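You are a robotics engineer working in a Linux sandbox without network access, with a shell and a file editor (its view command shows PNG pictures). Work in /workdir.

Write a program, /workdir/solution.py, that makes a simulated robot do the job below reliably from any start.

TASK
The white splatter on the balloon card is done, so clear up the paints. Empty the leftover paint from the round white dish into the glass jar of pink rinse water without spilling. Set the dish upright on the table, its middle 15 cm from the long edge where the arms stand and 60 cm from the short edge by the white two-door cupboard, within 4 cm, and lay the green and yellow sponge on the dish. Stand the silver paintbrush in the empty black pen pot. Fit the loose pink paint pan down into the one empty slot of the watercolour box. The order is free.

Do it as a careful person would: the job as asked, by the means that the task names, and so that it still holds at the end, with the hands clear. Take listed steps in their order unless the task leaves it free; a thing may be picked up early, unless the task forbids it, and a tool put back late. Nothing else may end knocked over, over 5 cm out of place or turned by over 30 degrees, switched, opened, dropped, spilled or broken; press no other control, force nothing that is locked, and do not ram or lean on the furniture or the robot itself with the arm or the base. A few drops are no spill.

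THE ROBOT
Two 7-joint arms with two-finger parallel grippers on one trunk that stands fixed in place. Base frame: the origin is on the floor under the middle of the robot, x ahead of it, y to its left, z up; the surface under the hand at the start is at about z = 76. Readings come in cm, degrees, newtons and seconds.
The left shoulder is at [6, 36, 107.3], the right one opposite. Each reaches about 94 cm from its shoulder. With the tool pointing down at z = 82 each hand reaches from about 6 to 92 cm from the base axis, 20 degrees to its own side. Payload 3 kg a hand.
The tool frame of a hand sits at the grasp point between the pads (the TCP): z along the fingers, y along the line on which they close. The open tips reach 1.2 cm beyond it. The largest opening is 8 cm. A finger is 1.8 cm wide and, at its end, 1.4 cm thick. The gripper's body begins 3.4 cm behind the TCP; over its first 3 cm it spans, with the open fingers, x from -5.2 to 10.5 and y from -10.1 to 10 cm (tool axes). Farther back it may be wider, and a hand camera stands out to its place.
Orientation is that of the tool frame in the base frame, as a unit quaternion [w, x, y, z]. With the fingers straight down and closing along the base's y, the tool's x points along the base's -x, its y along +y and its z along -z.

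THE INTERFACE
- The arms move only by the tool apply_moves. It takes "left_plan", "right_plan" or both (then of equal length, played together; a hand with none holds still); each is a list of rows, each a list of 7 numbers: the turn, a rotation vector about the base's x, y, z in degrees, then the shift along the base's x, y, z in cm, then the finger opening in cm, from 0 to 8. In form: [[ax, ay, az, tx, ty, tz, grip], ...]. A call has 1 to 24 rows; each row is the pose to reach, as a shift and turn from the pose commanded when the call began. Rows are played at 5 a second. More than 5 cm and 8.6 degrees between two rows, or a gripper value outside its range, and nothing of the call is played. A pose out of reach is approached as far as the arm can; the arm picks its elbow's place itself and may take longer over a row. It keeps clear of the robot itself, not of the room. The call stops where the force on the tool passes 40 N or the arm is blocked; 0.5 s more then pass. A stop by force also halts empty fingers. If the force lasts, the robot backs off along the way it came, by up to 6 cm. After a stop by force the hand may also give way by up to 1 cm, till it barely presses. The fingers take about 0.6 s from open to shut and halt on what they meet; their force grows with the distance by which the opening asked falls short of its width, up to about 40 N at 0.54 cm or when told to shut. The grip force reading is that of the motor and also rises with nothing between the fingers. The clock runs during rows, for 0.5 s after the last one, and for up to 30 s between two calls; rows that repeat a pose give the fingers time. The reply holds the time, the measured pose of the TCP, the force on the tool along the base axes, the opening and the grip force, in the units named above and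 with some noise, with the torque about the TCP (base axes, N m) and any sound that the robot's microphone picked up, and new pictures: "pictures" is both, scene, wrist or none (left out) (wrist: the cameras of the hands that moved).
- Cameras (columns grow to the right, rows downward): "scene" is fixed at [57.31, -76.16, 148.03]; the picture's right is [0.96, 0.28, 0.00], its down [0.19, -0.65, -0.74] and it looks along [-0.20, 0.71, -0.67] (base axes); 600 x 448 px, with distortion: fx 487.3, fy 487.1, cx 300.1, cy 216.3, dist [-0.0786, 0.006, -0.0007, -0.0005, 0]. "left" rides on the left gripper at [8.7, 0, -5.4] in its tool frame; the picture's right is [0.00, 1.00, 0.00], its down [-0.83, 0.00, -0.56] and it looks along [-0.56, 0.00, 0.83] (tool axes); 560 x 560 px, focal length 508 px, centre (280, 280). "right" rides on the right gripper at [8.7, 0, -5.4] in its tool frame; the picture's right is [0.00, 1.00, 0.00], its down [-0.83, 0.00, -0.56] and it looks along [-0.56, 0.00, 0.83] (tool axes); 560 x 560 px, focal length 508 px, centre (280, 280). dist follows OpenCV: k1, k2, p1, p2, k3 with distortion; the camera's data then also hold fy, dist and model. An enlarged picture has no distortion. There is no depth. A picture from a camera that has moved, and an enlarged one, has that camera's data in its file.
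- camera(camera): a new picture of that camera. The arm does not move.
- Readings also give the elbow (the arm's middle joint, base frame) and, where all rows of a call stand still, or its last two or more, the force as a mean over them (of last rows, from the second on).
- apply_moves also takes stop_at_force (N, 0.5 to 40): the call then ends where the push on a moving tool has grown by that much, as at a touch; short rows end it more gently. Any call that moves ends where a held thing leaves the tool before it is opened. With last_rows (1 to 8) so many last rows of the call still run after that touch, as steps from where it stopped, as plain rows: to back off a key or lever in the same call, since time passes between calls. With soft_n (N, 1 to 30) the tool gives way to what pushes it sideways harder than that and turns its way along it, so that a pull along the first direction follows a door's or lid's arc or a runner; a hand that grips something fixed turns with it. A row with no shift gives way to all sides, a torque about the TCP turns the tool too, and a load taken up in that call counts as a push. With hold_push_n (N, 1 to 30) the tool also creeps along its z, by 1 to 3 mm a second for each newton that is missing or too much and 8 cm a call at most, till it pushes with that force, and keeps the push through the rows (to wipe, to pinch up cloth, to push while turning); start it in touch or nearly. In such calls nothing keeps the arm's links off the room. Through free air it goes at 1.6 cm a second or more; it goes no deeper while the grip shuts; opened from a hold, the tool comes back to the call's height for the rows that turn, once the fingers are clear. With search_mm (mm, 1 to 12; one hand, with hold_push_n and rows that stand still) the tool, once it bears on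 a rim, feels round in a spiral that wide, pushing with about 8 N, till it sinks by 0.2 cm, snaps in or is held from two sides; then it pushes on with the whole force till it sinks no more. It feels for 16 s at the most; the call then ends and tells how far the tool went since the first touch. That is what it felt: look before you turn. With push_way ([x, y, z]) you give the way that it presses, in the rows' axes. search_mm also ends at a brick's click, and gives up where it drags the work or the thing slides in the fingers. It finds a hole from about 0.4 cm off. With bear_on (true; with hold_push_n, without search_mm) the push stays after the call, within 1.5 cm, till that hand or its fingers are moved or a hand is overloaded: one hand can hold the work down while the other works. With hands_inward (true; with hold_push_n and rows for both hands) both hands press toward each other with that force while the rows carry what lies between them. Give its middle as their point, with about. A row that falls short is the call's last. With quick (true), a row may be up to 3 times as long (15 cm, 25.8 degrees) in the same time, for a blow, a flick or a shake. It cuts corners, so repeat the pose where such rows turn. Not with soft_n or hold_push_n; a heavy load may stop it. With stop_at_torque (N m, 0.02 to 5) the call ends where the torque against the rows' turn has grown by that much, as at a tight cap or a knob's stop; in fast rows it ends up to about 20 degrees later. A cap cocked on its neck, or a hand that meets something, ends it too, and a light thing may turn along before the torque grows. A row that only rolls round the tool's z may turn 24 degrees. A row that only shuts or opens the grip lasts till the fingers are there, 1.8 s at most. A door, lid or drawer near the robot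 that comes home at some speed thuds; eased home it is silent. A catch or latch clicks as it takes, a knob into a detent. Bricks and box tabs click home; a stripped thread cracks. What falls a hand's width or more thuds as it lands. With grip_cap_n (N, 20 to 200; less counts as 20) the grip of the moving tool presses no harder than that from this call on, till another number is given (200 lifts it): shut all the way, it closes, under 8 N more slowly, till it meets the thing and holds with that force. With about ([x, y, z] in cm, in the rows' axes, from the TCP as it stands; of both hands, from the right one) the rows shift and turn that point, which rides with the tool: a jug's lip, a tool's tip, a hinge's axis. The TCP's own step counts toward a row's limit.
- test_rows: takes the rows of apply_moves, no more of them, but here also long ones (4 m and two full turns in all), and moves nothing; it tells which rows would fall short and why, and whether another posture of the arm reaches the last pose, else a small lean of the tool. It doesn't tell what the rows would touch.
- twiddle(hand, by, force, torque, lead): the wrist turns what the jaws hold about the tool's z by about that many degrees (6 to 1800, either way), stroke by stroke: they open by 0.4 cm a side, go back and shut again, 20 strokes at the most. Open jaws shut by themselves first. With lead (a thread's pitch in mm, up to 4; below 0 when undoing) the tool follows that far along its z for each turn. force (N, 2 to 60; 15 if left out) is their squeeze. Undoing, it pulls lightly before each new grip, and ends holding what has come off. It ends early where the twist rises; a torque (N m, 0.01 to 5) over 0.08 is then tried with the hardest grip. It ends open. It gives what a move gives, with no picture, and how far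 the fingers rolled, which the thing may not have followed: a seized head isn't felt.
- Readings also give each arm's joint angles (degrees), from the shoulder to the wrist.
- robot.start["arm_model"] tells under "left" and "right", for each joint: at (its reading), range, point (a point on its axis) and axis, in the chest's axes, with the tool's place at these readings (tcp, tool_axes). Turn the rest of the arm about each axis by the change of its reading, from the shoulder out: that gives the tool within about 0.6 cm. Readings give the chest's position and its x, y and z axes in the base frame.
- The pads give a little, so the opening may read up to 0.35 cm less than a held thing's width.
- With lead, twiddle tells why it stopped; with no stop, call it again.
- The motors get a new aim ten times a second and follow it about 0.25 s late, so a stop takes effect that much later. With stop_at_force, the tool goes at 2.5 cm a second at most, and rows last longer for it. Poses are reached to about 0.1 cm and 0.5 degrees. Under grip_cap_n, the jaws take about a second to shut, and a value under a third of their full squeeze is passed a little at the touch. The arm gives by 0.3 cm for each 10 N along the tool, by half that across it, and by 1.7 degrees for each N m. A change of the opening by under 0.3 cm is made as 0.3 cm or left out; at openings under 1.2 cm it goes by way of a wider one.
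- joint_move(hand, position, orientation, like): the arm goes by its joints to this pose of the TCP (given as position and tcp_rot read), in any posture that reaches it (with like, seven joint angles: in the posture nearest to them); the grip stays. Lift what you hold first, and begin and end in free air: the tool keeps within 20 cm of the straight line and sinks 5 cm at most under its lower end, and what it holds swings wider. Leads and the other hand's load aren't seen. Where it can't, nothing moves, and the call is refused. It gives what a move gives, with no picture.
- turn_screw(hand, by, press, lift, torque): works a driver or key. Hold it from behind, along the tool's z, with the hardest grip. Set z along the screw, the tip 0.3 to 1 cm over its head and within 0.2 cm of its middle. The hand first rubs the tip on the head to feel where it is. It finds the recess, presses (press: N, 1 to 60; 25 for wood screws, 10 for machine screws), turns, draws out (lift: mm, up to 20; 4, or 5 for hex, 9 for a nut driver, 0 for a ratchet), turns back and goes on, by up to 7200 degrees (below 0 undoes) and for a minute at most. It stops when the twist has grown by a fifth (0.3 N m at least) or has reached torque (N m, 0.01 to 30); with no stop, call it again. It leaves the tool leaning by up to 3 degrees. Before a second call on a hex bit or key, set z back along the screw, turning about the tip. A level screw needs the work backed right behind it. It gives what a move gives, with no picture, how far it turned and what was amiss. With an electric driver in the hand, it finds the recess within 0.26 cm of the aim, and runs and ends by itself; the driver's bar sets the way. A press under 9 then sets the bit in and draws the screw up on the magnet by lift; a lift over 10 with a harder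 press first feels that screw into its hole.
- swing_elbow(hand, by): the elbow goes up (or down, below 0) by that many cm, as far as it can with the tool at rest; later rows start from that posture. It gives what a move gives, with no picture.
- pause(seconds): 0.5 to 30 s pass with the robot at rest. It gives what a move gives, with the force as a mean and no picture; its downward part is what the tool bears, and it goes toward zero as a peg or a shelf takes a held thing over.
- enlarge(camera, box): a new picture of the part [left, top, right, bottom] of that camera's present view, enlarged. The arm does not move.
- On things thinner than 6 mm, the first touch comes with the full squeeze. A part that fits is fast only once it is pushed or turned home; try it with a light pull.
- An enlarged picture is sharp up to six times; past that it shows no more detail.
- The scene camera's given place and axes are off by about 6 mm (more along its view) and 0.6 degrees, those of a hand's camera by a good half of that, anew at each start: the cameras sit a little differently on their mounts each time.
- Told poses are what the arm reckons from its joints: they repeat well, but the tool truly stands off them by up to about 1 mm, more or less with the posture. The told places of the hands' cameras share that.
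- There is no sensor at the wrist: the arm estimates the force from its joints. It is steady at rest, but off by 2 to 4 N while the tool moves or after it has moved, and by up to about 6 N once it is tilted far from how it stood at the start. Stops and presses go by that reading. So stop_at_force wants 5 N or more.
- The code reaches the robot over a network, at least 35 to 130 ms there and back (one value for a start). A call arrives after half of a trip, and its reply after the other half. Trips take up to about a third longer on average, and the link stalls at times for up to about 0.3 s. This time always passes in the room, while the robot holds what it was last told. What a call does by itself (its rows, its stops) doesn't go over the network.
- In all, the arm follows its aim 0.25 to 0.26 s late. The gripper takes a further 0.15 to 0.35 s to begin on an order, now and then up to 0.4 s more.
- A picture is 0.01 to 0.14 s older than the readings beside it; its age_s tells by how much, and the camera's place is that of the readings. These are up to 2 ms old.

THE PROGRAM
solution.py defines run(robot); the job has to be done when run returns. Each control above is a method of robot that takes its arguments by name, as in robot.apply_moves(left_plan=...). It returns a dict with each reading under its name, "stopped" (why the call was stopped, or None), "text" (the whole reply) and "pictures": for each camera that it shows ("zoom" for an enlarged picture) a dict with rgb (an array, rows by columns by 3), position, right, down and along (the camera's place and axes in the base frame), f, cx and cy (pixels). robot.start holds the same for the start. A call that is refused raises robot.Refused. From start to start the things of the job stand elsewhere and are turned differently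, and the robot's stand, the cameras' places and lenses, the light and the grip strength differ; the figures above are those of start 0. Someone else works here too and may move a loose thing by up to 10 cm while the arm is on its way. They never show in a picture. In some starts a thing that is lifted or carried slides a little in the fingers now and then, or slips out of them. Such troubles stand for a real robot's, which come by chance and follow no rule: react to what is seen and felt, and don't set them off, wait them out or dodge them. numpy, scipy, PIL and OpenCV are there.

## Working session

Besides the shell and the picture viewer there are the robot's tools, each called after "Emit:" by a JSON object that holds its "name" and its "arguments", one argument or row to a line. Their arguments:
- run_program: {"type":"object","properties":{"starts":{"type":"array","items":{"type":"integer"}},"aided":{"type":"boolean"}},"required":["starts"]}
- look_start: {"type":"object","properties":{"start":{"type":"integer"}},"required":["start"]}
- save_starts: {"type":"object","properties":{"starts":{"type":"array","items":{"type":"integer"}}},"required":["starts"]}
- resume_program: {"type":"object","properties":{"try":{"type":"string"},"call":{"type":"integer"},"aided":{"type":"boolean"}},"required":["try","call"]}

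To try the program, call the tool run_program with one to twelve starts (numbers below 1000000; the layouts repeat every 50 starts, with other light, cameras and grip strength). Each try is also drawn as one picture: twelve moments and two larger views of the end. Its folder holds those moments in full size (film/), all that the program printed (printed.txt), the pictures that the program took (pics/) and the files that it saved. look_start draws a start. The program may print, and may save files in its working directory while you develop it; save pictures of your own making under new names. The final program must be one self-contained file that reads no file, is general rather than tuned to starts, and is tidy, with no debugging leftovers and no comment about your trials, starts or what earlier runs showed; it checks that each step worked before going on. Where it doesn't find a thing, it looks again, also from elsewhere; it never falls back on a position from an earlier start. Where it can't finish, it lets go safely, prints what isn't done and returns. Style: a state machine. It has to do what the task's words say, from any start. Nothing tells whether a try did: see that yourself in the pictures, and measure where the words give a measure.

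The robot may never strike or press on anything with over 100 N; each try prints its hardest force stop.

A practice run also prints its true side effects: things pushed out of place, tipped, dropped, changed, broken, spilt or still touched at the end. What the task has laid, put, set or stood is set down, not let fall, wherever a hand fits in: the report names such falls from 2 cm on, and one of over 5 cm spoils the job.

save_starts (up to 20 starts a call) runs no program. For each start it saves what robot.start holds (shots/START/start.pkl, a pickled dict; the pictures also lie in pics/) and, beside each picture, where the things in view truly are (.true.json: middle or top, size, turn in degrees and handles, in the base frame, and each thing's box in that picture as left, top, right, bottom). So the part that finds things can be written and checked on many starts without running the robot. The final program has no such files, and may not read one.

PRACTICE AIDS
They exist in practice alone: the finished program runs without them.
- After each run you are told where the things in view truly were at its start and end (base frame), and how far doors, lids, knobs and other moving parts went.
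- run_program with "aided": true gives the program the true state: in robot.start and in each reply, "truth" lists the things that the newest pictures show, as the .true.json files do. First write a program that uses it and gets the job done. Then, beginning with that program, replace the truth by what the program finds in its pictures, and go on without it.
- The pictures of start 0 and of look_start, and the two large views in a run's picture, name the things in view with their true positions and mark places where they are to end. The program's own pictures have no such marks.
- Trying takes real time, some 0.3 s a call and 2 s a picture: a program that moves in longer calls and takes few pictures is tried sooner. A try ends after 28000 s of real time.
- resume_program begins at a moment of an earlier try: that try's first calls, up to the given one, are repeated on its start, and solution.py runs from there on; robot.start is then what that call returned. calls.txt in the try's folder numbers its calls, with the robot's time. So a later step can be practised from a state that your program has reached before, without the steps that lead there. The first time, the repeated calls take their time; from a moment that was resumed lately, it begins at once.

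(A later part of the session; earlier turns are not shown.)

Emit:
{"name": "run_program", "arguments": {
  "starts": [18,20,21,22,23,24,25,26,27,28,29],
  "aided": true
}}

```text
start 18: the program ran to its end; ended at 326 s after 181 calls; force stops 0; side effects: none; picture: runs/022_start18/film.png
truly, at the start (base frame, cm): rose paint pan middle [38.8, -1.0, 76.6], turned 102.0 degrees; slot of the rose pan in the watercolour box top [73.6, 0.0, 76.8], turned -60.0 degrees; mixing dish middle [30.7, -3.1, 77.4], turned -92.0 degrees; rinsing jar middle [29.8, 22.5, 81.0], turned -50.0 degrees; craft table top [62.0, -15.0, 76.0], turned -90.0 degrees; round paintbrush middle [62.6, -15.2, 77.7], turned 90.0 degrees; pen pot top [36.0, 34.9, 76.4], turned 13.0 degrees; sponge middle [29.1, -16.5, 77.6]; white paint pan middle [62.6, -6.3, 77.4], turned -60.0 degrees; balloon card middle [59.6, -13.8, 76.0], turned -90.0 degrees; purple paint pan middle [66.2, -4.2, 77.4], turned -60.0 degrees; black paint pan middle [59.8, -1.5, 77.4], turned -60.0 degrees; sky blue paint pan middle [69.9, -2.1, 77.4], turned -60.0 degrees; cobalt paint pan middle [55.4, 14.9, 77.3], turned -60.0 degrees; indigo paint pan middle [63.5, 0.6, 77.4], turned -60.0 degrees; ochre paint pan middle [51.7, 12.8, 77.3], turned -60.0 degrees
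truly, at the end (base frame, cm): rose paint pan middle [73.6, 0.1, 77.4], turned -60.0 degrees; slot of the rose pan in the watercolour box top [73.6, 0.0, 76.8], turned -60.0 degrees; mixing dish middle [33.0, 9.8, 77.4], turned -94.0 degrees; rinsing jar middle [29.8, 22.5, 81.0], turned -50.0 degrees; craft table top [62.0, -15.0, 76.0], turned -90.0 degrees; round paintbrush middle [34.0, 36.6, 85.3], turned 139.0 degrees; pen pot top [36.0, 34.9, 76.4], turned 13.0 degrees; sponge middle [32.8, 9.8, 80.4]
truly, parts that move: water mister trigger turns from 0 (shut) to 20 (open) degrees: -0 at the start, -0 to -0 on the way, -0 at the end
[cam 1.12 [0.2 0.  0.3]] [cam 1.09 [ 0.3  0.2 -0.1]] @27:take_pan @45:fit_pan [rel [0.03 0.12 0.03]] @62:take_dish @74:pour @97:set_dish @111:take_sponge @122:lay_sponge @138:take_brush @150:stand_brush @166:inspect @176:park calls 181 wall 625 cpu 53

start 20: the program ran to its end; ended at 357 s after 203 calls; force stops 0; side effects: none; picture: runs/022_start20/film.png
truly, at the start (base frame, cm): rose paint pan middle [35.3, -26.1, 76.6], turned -112.0 degrees; slot of the rose pan in the watercolour box top [78.6, -5.0, 76.8], turned -60.0 degrees; mixing dish middle [26.5, -0.5, 77.4], turned 100.0 degrees; rinsing jar middle [40.9, 15.6, 81.0], turned -95.0 degrees; craft table top [67.0, -20.0, 76.0], turned -90.0 degrees; round paintbrush middle [67.6, -20.2, 77.7], turned 90.0 degrees; pen pot top [30.8, 28.6, 76.4], turned 75.0 degrees; sponge middle [27.3, -19.9, 77.6]; balloon card middle [64.6, -18.8, 76.0], turned -90.0 degrees; white paint pan middle [67.6, -11.3, 77.4], turned -60.0 degrees; black paint pan middle [64.8, -6.5, 77.4], turned -60.0 degrees; sepia paint pan middle [62.1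, -1.7, 77.4], turned -60.0 degrees; purple paint pan middle [71.2, -9.2, 77.4], turned -60.0 degrees
truly, at the end (base frame, cm): rose paint pan middle [78.4, -5.0, 77.4], turned 120.0 degrees; slot of the rose pan in the watercolour box top [78.3, -5.0, 76.8], turned -61.0 degrees; mixing dish middle [36.9, 5.2, 77.4], turned 161.0 degrees; rinsing jar middle [40.9, 15.6, 81.0], turned -95.0 degrees; craft table top [67.0, -20.0, 76.0], turned -90.0 degrees; round paintbrush middle [29.6, 30.9, 85.3], turned 121.0 degrees; pen pot top [30.8, 28.6, 76.4], turned 75.0 degrees; sponge middle [36.9, 5.3, 80.4]
[cam 1.16 [-0.2  0.1 -0.3]] [cam 1.13 [ 0.  0. -0.]] @27:take_pan @40:fit_pan [rel [-0.08 -0.04  0.  ]] @58:take_dish @72:pour [held dish off [ 0.07 -0.39 -1.41] #29] @94:set_dish [held dish off [ 0.29  0.07 -1.39] #30] @109:take_sponge @128:lay_sponge @144:take_brush @165:stand_brush @181:inspect @197:park calls 203 wall 605 cpu 51

start 21: the program ran to its end; ended at 330 s after 188 calls; force stops 0; side effects: none; picture: runs/022_start21/film.png
truly, at the start (base frame, cm): rose paint pan middle [48.5, -34.6, 76.6], turned 152.0 degrees; slot of the rose pan in the watercolour box top [73.6, -5.0, 76.8], turned -60.0 degrees; mixing dish middle [36.1, -2.9, 77.4], turned 71.0 degrees; rinsing jar middle [30.5, 18.7, 81.0], turned 168.0 degrees; craft table top [62.0, -20.0, 76.0], turned -90.0 degrees; round paintbrush middle [62.6, -20.1, 77.7], turned 90.0 degrees; pen pot top [38.4, 34.4, 76.4], turned -19.0 degrees; sponge middle [38.4, -24.4, 77.6]; crimson paint pan middle [62.7, 14.1, 77.3], turned -60.0 degrees; olive paint pan middle [59.0, 12.0, 77.3], turned -60.0 degrees; cobalt paint pan middle [55.4, 9.9, 77.3],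 turned -60.0 degrees; orange paint pan middle [65.4, 9.3, 77.3], turned -60.0 degrees; pine paint pan middle [61.7, 7.2, 77.4], turned -60.0 degrees; ochre paint pan middle [51.7, 7.8, 77.3], turned -60.0 degrees; violet paint pan middle [58.1, 5.1, 77.4], turned -60.0 degrees; pen pot middle [38.4, 34.4, 80.9], turned -19.0 degrees
truly, at the end (base frame, cm): rose paint pan middle [73.4, -5.0, 77.4], turned -60.0 degrees; slot of the rose pan in the watercolour box top [73.4, -5.0, 76.8], turned -61.0 degrees; mixing dish middle [32.8, 5.3, 77.4], turned 68.0 degrees; rinsing jar middle [30.5, 18.7, 81.0], turned 168.0 degrees; craft table top [62.0, -20.0, 76.0], turned -90.0 degrees; round paintbrush middle [37.3, 36.5, 85.3], turned 121.0 degrees; pen pot top [38.5, 34.2, 76.4], turned -18.0 degrees; sponge middle [32.4, 5.6, 80.4]
truly, parts that move: water mister trigger turns from 0 (shut) to 20 (open) degrees: -0 at the start, -0 to -0 on the way, -0 at the end; chalk drawer slides from 0 (shut) to 105 (open) mm: 0 at the start, 0 to 0 on the way, 0 at the end
[cam 1.12 [0.2 0.  0.3]] [cam 1.07 [0.1 0.3 0.4]] @27:take_pan @39:fit_pan [rel [-0.04  0.   -0.02]] @56:take_dish @74:pour @97:set_dish [held dish off [-0.28 -0.03 -0.6 ] #30] @113:take_sponge    stop @121 apply_moves stopped in row 4 (left hand): the held thing left the tool; the commanded pose is now the 
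@125:lay_sponge @142:take_brush @154:stand_brush @170:inspect @182:park calls 188 wall 615 cpu 53

start 22: the program ran to its end; ended at 447 s after 239 calls; force stops 0; side effects: none; picture: runs/022_start22/film.png
truly, at the start (base frame, cm): rose paint pan middle [39.3, -30.7, 76.6], turned -12.0 degrees; slot of the rose pan in the watercolour box top [78.6, -5.0, 76.8], turned -60.0 degrees; mixing dish middle [37.8, -2.1, 77.4], turned -106.0 degrees; rinsing jar middle [29.3, 40.6, 81.0], turned 35.0 degrees; craft table top [67.0, -20.0, 76.0], turned -90.0 degrees; round paintbrush middle [67.6, -20.1, 77.7], turned 90.0 degrees; pen pot top [52.1, 25.0, 76.4], turned 115.0 degrees; sponge middle [26.9, -12.3, 77.6]; pen pot middle [52.1, 25.0, 80.9], turned 115.0 degrees; crimson paint pan middle [67.7, 14.1, 77.3], turned -60.0 degrees; olive paint pan middle [64.0, 12.0, 77.3], turned -60.0 degrees; cobalt paint pan middle [60.4, 9.9, 77.3], turned -60.0 degrees; large wash brush middle [81.2, 51.6, 86.3], turned -74.0 degrees
truly, at the end (base frame, cm): rose paint pan middle [78.6, -5.0, 77.4], turned 120.0 degrees; slot of the rose pan in the watercolour box top [78.5, -5.0, 76.8], turned -60.0 degrees; mixing dish middle [38.4, 5.0, 77.4], turned -146.0 degrees; rinsing jar middle [29.3, 40.6, 81.0], turned 35.0 degrees; craft table top [67.0, -20.0, 76.0], turned -90.0 degrees; round paintbrush middle [51.6, 27.5, 85.3], turned 101.0 degrees; pen pot top [52.1, 25.0, 76.4], turned 115.0 degrees; sponge middle [38.1, 5.1, 80.4]
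[cam 1.19 [-0.2  0.1 -0.1]] [cam 1.09 [-0.   0.4 -0.7]] [no sponge #6] @27:take_pan pan: the pan is not where it was seen
@53:fit_pan [rel [-0.01  0.04  0.01]] @70:take_dish [no sponge #19] [no sponge #20] [no sponge #21] @107:pour @131:set_dish @146:take_sponge @157:lay_sponge @173:take_brush @194:stand_brush @210:inspect @235:park calls 239 wall 653 cpu 59

start 23: the program ran to its end; ended at 357 s after 199 calls; force stops 0; side effects: none; picture: runs/022_start23/film.png
truly, at the start (base frame, cm): rose paint pan middle [43.0, 10.4, 76.6], turned 90.0 degrees; slot of the rose pan in the watercolour box top [73.6, 0.0, 76.8], turned -60.0 degrees; mixing dish middle [22.7, 3.9, 77.4], turned -47.0 degrees; rinsing jar middle [39.3, 45.4, 81.0], turned 176.0 degrees; craft table top [62.0, -15.0, 76.0], turned -90.0 degrees; round paintbrush middle [62.6, -15.2, 77.7], turned 90.0 degrees; pen pot top [27.9, 26.3, 76.4], turned -97.0 degrees; sponge middle [22.7, -18.5, 77.6]; pen pot middle [27.9, 26.3, 80.9], turned -97.0 degrees; ochre paint pan middle [51.7, 12.8, 77.3], turned -60.0 degrees; cobalt paint pan middle [55.4, 14.9, 77.3], turned -60.0 degrees; white paint pan middle [62.6, -6.3, 77.4], turned -60.0 degrees; purple paint pan middle [66.2, -4.2, 77.4], turned -60.0 degrees; olive paint pan middle [59.0, 17.0, 77.3], turned -60.0 degrees; black paint pan middle [59.8, -1.5, 77.4], turned -60.0 degrees; sky blue paint pan middle [69.9, -2.1, 77.4], turned -60.0 degrees
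truly, at the end (base frame, cm): rose paint pan middle [73.5, 0.1, 77.4], turned 120.0 degrees; slot of the rose pan in the watercolour box top [73.5, 0.0, 76.8], turned -60.0 degrees; mixing dish middle [33.5, 10.2, 77.4], turned -59.0 degrees; rinsing jar middle [39.3, 45.4, 81.0], turned 176.0 degrees; craft table top [62.0, -15.0, 76.0], turned -90.0 degrees; round paintbrush middle [25.8, 27.8, 85.2], turned 143.0 degrees; pen pot top [27.9, 26.3, 76.4], turned -97.0 degrees; sponge middle [33.3, 10.2, 80.4]
truly, parts that move: stamp press lid turns from 0 (shut) to 178 (open) degrees: -0.2 at the start, -0.2 to -0.2 on the way, -0.2 at the end
[cam 1.09 [-0.1  0.1  0.2]] [cam 1.11 [-0.2  0.5 -0.3]] @30:take_pan @42:fit_pan [rel [-0.07  0.03 -0.03]] @58:take_dish @76:pour @100:set_dish @116:take_sponge @127:lay_sponge @144:take_brush @156:stand_brush @172:inspect @194:park calls 199 wall 610 cpu 52

start 24: the program ran to its end; ended at 335 s after 191 calls; force stops 0; side effects: none; picture: runs/022_start24/film.png
truly, at the start (base frame, cm): rose paint pan middle [20.8, -11.9, 76.6], turned -3.0 degrees; slot of the rose pan in the watercolour box top [73.6, -5.0, 76.8], turned -60.0 degrees; mixing dish middle [39.8, -16.3, 77.4], turned 4.0 degrees; rinsing jar middle [34.3, 21.9, 81.0], turned 117.0 degrees; craft table top [62.0, -20.0, 76.0], turned -90.0 degrees; round paintbrush middle [62.6, -20.1, 77.7], turned 90.0 degrees; pen pot top [67.4, 24.3, 76.4], turned -151.0 degrees; sponge middle [34.6, -28.0, 77.6]; pen pot middle [67.4, 24.3, 80.9], turned -151.0 degrees; crimson paint pan middle [62.7, 14.1, 77.3], turned -60.0 degrees; orange paint pan middle [65.4, 9.3, 77.3], turned -60.0 degrees; clean water jar middle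 [80.0, 30.0, 80.2], turned -90.0 degrees; olive paint pan middle [59.0, 12.0, 77.3], turned -60.0 degrees; pine paint pan middle [61.7, 7.2, 77.4], turned -60.0 degrees; lemon paint pan middle [68.1, 4.5, 77.4], turned -60.0 degrees; cobalt paint pan middle [55.4, 9.9, 77.3], turned -60.0 degrees
truly, at the end (base frame, cm): rose paint pan middle [73.5, -5.0, 77.4], turned 120.0 degrees; slot of the rose pan in the watercolour box top [73.5, -5.0, 76.8], turned -60.0 degrees; mixing dish middle [31.6, 4.1, 77.4], turned -20.0 degrees; rinsing jar middle [34.3, 21.9, 81.0], turned 117.0 degrees; craft table top [62.0, -20.0, 76.0], turned -90.0 degrees; round paintbrush middle [67.6, 26.7, 85.3], turned 81.0 degrees; pen pot top [67.4, 24.1, 76.4], turned -151.0 degrees; sponge middle [31.8, 4.2, 80.4]
truly, parts that move: water mister trigger turns from 0 (shut) to 20 (open) degrees: -0 at the start, -0 to -0 on the way, -0 at the end
[cam 1.15 [-0.   0.1  0.1]] [cam 1.08 [ 0. -0.  1.]] @27:take_pan @44:fit_pan [rel [-0.07 -0.02  0.02]] @61:take_dish [held dish off [-0.8  -0.64 -0.12] #19] @75:pour [held dish off [-1.22 -1.02 -0.21] #20] [held dish off [-1.19 -1.   -0.35] #29] @99:set_dish [held dish off [-1.46 -0.56 -0.28] #30] @113:take_sponge @124:lay_sponge @141:take_brush @153:stand_brush @169:inspect @187:park calls 191 wall 445 cpu 51

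start 25: the program ran to its end; ended at 329 s after 188 calls; force stops 0; side effects: none; picture: runs/022_start25/film.png
truly, at the start (base frame, cm): rose paint pan middle [44.9, -33.2, 76.6], turned 116.0 degrees; slot of the rose pan in the watercolour box top [73.6, -5.0, 76.8], turned -60.0 degrees; mixing dish middle [40.1, 4.2, 77.4], turned 103.0 degrees; rinsing jar middle [34.0, 23.9, 81.0], turned -160.0 degrees; craft table top [62.0, -20.0, 76.0], turned -90.0 degrees; round paintbrush middle [62.6, -20.1, 77.7], turned 90.0 degrees; pen pot top [51.0, 26.7, 76.4], turned 129.0 degrees; sponge middle [41.4, -12.0, 77.6]; pen pot middle [51.0, 26.7, 80.9], turned 129.0 degrees; balloon card middle [59.6, -18.8, 76.0], turned -90.0 degrees
truly, at the end (base frame, cm): rose paint pan middle [73.5, -5.0, 77.4], turned -61.0 degrees; slot of the rose pan in the watercolour box top [73.4, -5.0, 76.8], turned -61.0 degrees; mixing dish middle [33.1, 5.2, 77.4], turned 121.0 degrees; rinsing jar middle [34.0, 23.9, 81.0], turned -160.0 degrees; craft table top [62.0, -20.0, 76.0], turned -90.0 degrees; round paintbrush middle [50.6, 29.1, 85.3], turned 100.0 degrees; pen pot top [51.1, 26.5, 76.4], turned 129.0 degrees; sponge middle [33.2, 5.0, 80.4]
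[cam 1.13 [-0.   0.  -0.1]] [cam 1.12 [-0.1  0.   0.9]] @27:take_pan @40:fit_pan [rel [-0.11  0.04  0.01]] @57:take_dish @70:pour @93:set_dish @107:take_sponge @119:lay_sponge @135:take_brush @152:stand_brush @168:inspect @183:park calls 188 wall 569 cpu 53

start 26: the program ran to its end; ended at 363 s after 198 calls; force stops 0; side effects: none; picture: runs/022_start26/film.png
truly, at the start (base frame, cm): rose paint pan middle [36.5, -34.1, 76.6], turned -19.0 degrees; slot of the rose pan in the watercolour box top [73.6, 0.0, 76.8], turned -60.0 degrees; mixing dish middle [36.2, -2.8, 77.4], turned -90.0 degrees; rinsing jar middle [38.2, 38.9, 81.0], turned 157.0 degrees; craft table top [62.0, -15.0, 76.0], turned -90.0 degrees; round paintbrush middle [62.6, -15.1, 77.7], turned 90.0 degrees; pen pot top [54.5, 31.1, 76.4], turned -127.0 degrees; sponge middle [31.6, -13.5, 77.6]; pen pot middle [54.5, 31.1, 80.9], turned -127.0 degrees
truly, at the end (base frame, cm): rose paint pan middle [73.4, 0.1, 77.4], turned 120.0 degrees; slot of the rose pan in the watercolour box top [73.4, 0.0, 76.8], turned -60.0 degrees; mixing dish middle [32.8, 9.9, 77.4], turned -94.0 degrees; rinsing jar middle [38.2, 38.9, 81.0], turned 156.0 degrees; craft table top [62.0, -15.0, 76.0], turned -90.0 degrees; round paintbrush middle [54.0, 33.5, 85.3], turned 101.0 degrees; pen pot top [54.6, 30.9, 76.4], turned -127.0 degrees; sponge middle [32.8, 10.0, 80.4]
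truly, parts that move: chalk drawer slides from 0 (shut) to 105 (open) mm: 0 at the start, 0 to 0 on the way, 0 at the end
[cam 1.15 [-0.1 -0.2 -0. ]] [cam 1.09 [0.1 0.5 0.7]] @27:take_pan @39:fit_pan [rel [-0.03  0.1  -0.03]] @56:take_dish @75:pour @99:set_dish @113:take_sponge @124:lay_sponge @140:take_brush [find brush off [0.19 0.9  0.03] #43] @152:stand_brush @168:inspect @192:park calls 198 wall 579 cpu 51

start 27: the program ran to its end; ended at 597 s after 368 calls; force stops 0; side effects: none; picture: runs/022_start27/film.png
truly, at the start (base frame, cm): rose paint pan middle [48.8, -25.6, 76.6], turned -78.0 degrees; slot of the rose pan in the watercolour box top [78.6, 0.0, 76.8], turned -60.0 degrees; mixing dish middle [29.8, 1.5, 77.4], turned -62.0 degrees; rinsing jar middle [33.1, 24.5, 81.0], turned 145.0 degrees; craft table top [67.0, -15.0, 76.0], turned -90.0 degrees; round paintbrush middle [67.6, -15.2, 77.7], turned 90.0 degrees; pen pot top [52.8, 31.9, 76.4], turned 125.0 degrees; sponge middle [28.7, -21.9, 77.6]; pen pot middle [52.8, 31.9, 80.9], turned 125.0 degrees; crimson paint pan middle [67.7, 19.0, 77.3], turned -60.0 degrees
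truly, at the end (base frame, cm): rose paint pan middle [78.4, -0.1, 77.4], turned -61.0 degrees; slot of the rose pan in the watercolour box top [78.4, -0.1, 76.8], turned -61.0 degrees; mixing dish middle [37.5, 9.9, 77.4], turned -69.0 degrees; rinsing jar middle [33.1, 24.5, 81.0], turned 145.0 degrees; craft table top [67.0, -15.0, 76.0], turned -90.0 degrees; round paintbrush middle [52.5, 34.2, 85.3], turned 100.0 degrees; pen pot top [52.9, 31.6, 76.4], turned 125.0 degrees; sponge middle [37.2, 9.9, 80.4]
truly, parts that move: water mister trigger turns from 0 (shut) to 20 (open) degrees: -0 at the start, -0 to -0 on the way, -0 at the end
[cam 1.18 [ 0.  -0.  -1.1]] [cam 1.09 [-0.1 -0.2 -0.2]] @27:take_pan [no pan #7] pan: the pan is not where it was seen
[no pan #8] [no pan #9] [no pan #10] [no pan #11] [find pan off [0.31 0.92 0.05] #14] pan: the pan is not where it was seen
@84:fit_pan [rel [-0.03 -0.04  0.07]] [no held pan #23] @97:fit_pan [rel [ 0.03 -0.07 -0.05]] [no held pan #29] [pan_is_seated False #30] pan: the pan is not down in its slot
@113:recover @113:take_pan [pan_is_seated False #31] [pan_is_seated False #32] [no pan #33] [no pan #34] [no pan #35] [no pan #36] [no pan #37] [no pan #38] [no pan #39] [no pan #40] [no pan #41] [no pan #42] [no pan #43] [no pan #44] [no pan #45] [no pan #46] [no pan #47] [no pan #48] [no pan #49] [no pan #50] [no pan #51] [no pan #52] [no pan #53] pan: cannot find the pan
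@217:recover @217:take_pan @221:take_dish @238:pour @261:set_dish [held dish off [ 0.5  -0.    0.19] #68] @275:take_sponge @286:lay_sponge @303:take_brush @315:stand_brush @331:inspect [pan_is_seated False #89] [pan_is_seated False #90] inspect: the pan is not where it was put
@351:take_pan @355:inspect @365:park calls 368 wall 686 cpu 79

start 28: the program ran to its end; ended at 342 s after 195 calls; force stops 0; side effects: none; picture: runs/022_start28/film.png
truly, at the start (base frame, cm): rose paint pan middle [45.6, -15.2, 76.6], turned 169.0 degrees; slot of the rose pan in the watercolour box top [83.6, -15.0, 76.8], turned -60.0 degrees; mixing dish middle [34.1, -5.3, 77.4], turned 161.0 degrees; rinsing jar middle [39.4, 25.3, 81.0], turned 22.0 degrees; craft table top [72.0, -30.0, 76.0], turned -90.0 degrees; round paintbrush middle [72.6, -30.1, 77.7], turned 90.0 degrees; pen pot top [60.0, 16.0, 76.4], turned -41.0 degrees; sponge middle [35.1, -18.6, 77.6]; pen pot middle [60.0, 16.0, 80.9], turned -41.0 degrees; ochre paint pan middle [61.7, -2.2, 77.3], turned -60.0 degrees; cobalt paint pan middle [65.4, -0.1, 77.3], turned -60.0 degrees; olive paint pan middle [69.0, 2.0, 77.3], turned -60.0 degrees; rust paint pan middle [64.4, -7.0, 77.4], turned -60.0 degrees; crimson paint pan middle [72.7, 4.1, 77.3], turned -60.0 degrees; violet paint pan middle [68.1, -4.9, 77.4], turned -60.0 degrees
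truly, at the end (base frame, cm): rose paint pan middle [83.6, -15.0, 77.4], turned -60.0 degrees; slot of the rose pan in the watercolour box top [83.5, -15.0, 76.8], turned -60.0 degrees; mixing dish middle [42.1, -4.8, 77.4], turned 156.0 degrees; rinsing jar middle [39.4, 25.3, 81.0], turned 22.0 degrees; craft table top [72.0, -30.0, 76.0], turned -90.0 degrees; round paintbrush middle [59.2, 18.3, 85.3], turned 102.0 degrees; pen pot top [60.0, 15.8, 76.4], turned -41.0 degrees; sponge middle [42.1, -4.6, 80.4]
[cam 1.18 [-0.3 -0.1  0.5]] [cam 1.18 [-0.2  0.2  0.5]] @27:take_pan @40:fit_pan [rel [ 0.   -0.02  0.05]] @57:take_dish @74:pour @97:set_dish @113:take_sponge @124:lay_sponge @140:take_brush @159:stand_brush @175:inspect @191:park calls 195 wall 578 cpu 50

start 29: the program ran to its end; ended at 365 s after 206 calls; force stops 0; side effects: none; picture: runs/022_start29/film.png
truly, at the start (base frame, cm): rose paint pan middle [43.4, -32.3, 76.6], turned -174.0 degrees; slot of the rose pan in the watercolour box top [83.6, -5.0, 76.8], turned -60.0 degrees; mixing dish middle [35.3, -1.7, 77.4], turned -168.0 degrees; rinsing jar middle [32.5, 26.4, 81.0], turned -123.0 degrees; craft table top [72.0, -20.0, 76.0], turned -90.0 degrees; round paintbrush middle [72.6, -20.2, 77.7], turned 90.0 degrees; pen pot top [45.6, 29.9, 76.4], turned -135.0 degrees; sponge middle [47.3, -20.2, 77.6]; pen pot middle [45.6, 29.9, 80.9], turned -135.0 degrees; ochre paint pan middle [61.7, 7.8, 77.3], turned -60.0 degrees; cobalt paint pan middle [65.4, 9.9, 77.3], turned -60.0 degrees; olive paint pan middle [69.0, 12.0, 77.3], turned -60.0 degrees; rust paint pan middle [64.4, 3.0, 77.4], turned -60.0 degrees
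truly, at the end (base frame, cm): rose paint pan middle [83.4, -5.0, 77.4], turned -61.0 degrees; slot of the rose pan in the watercolour box top [83.4, -5.1, 76.8], turned -61.0 degrees; mixing dish middle [43.4, 5.1, 77.4], turned -176.0 degrees; rinsing jar middle [32.5, 26.4, 81.0], turned -123.0 degrees; craft table top [72.0, -20.0, 76.0], turned -90.0 degrees; round paintbrush middle [44.9, 32.4, 85.3], turned 103.0 degrees; pen pot top [45.6, 29.9, 76.4], turned -135.0 degrees; sponge middle [43.3, 5.3, 80.4]
truly, parts that move: stamp press lid turns from 0 (shut) to 178 (open) degrees: -0.2 at the start, -0.2 to -0.2 on the way, -0.2 at the end
[cam 1.20 [-0.2  0.2 -0.6]] [cam 1.14 [-0.3 -0.3 -0.2]] @27:take_pan pan: the pan is not where it was seen
@47:fit_pan [rel [-0.03 -0.01 -0.04]] @64:take_dish @81:pour @104:set_dish @118:take_sponge @129:lay_sponge @145:take_brush @163:stand_brush @179:inspect @202:park calls 206 wall 588 cpu 52
```

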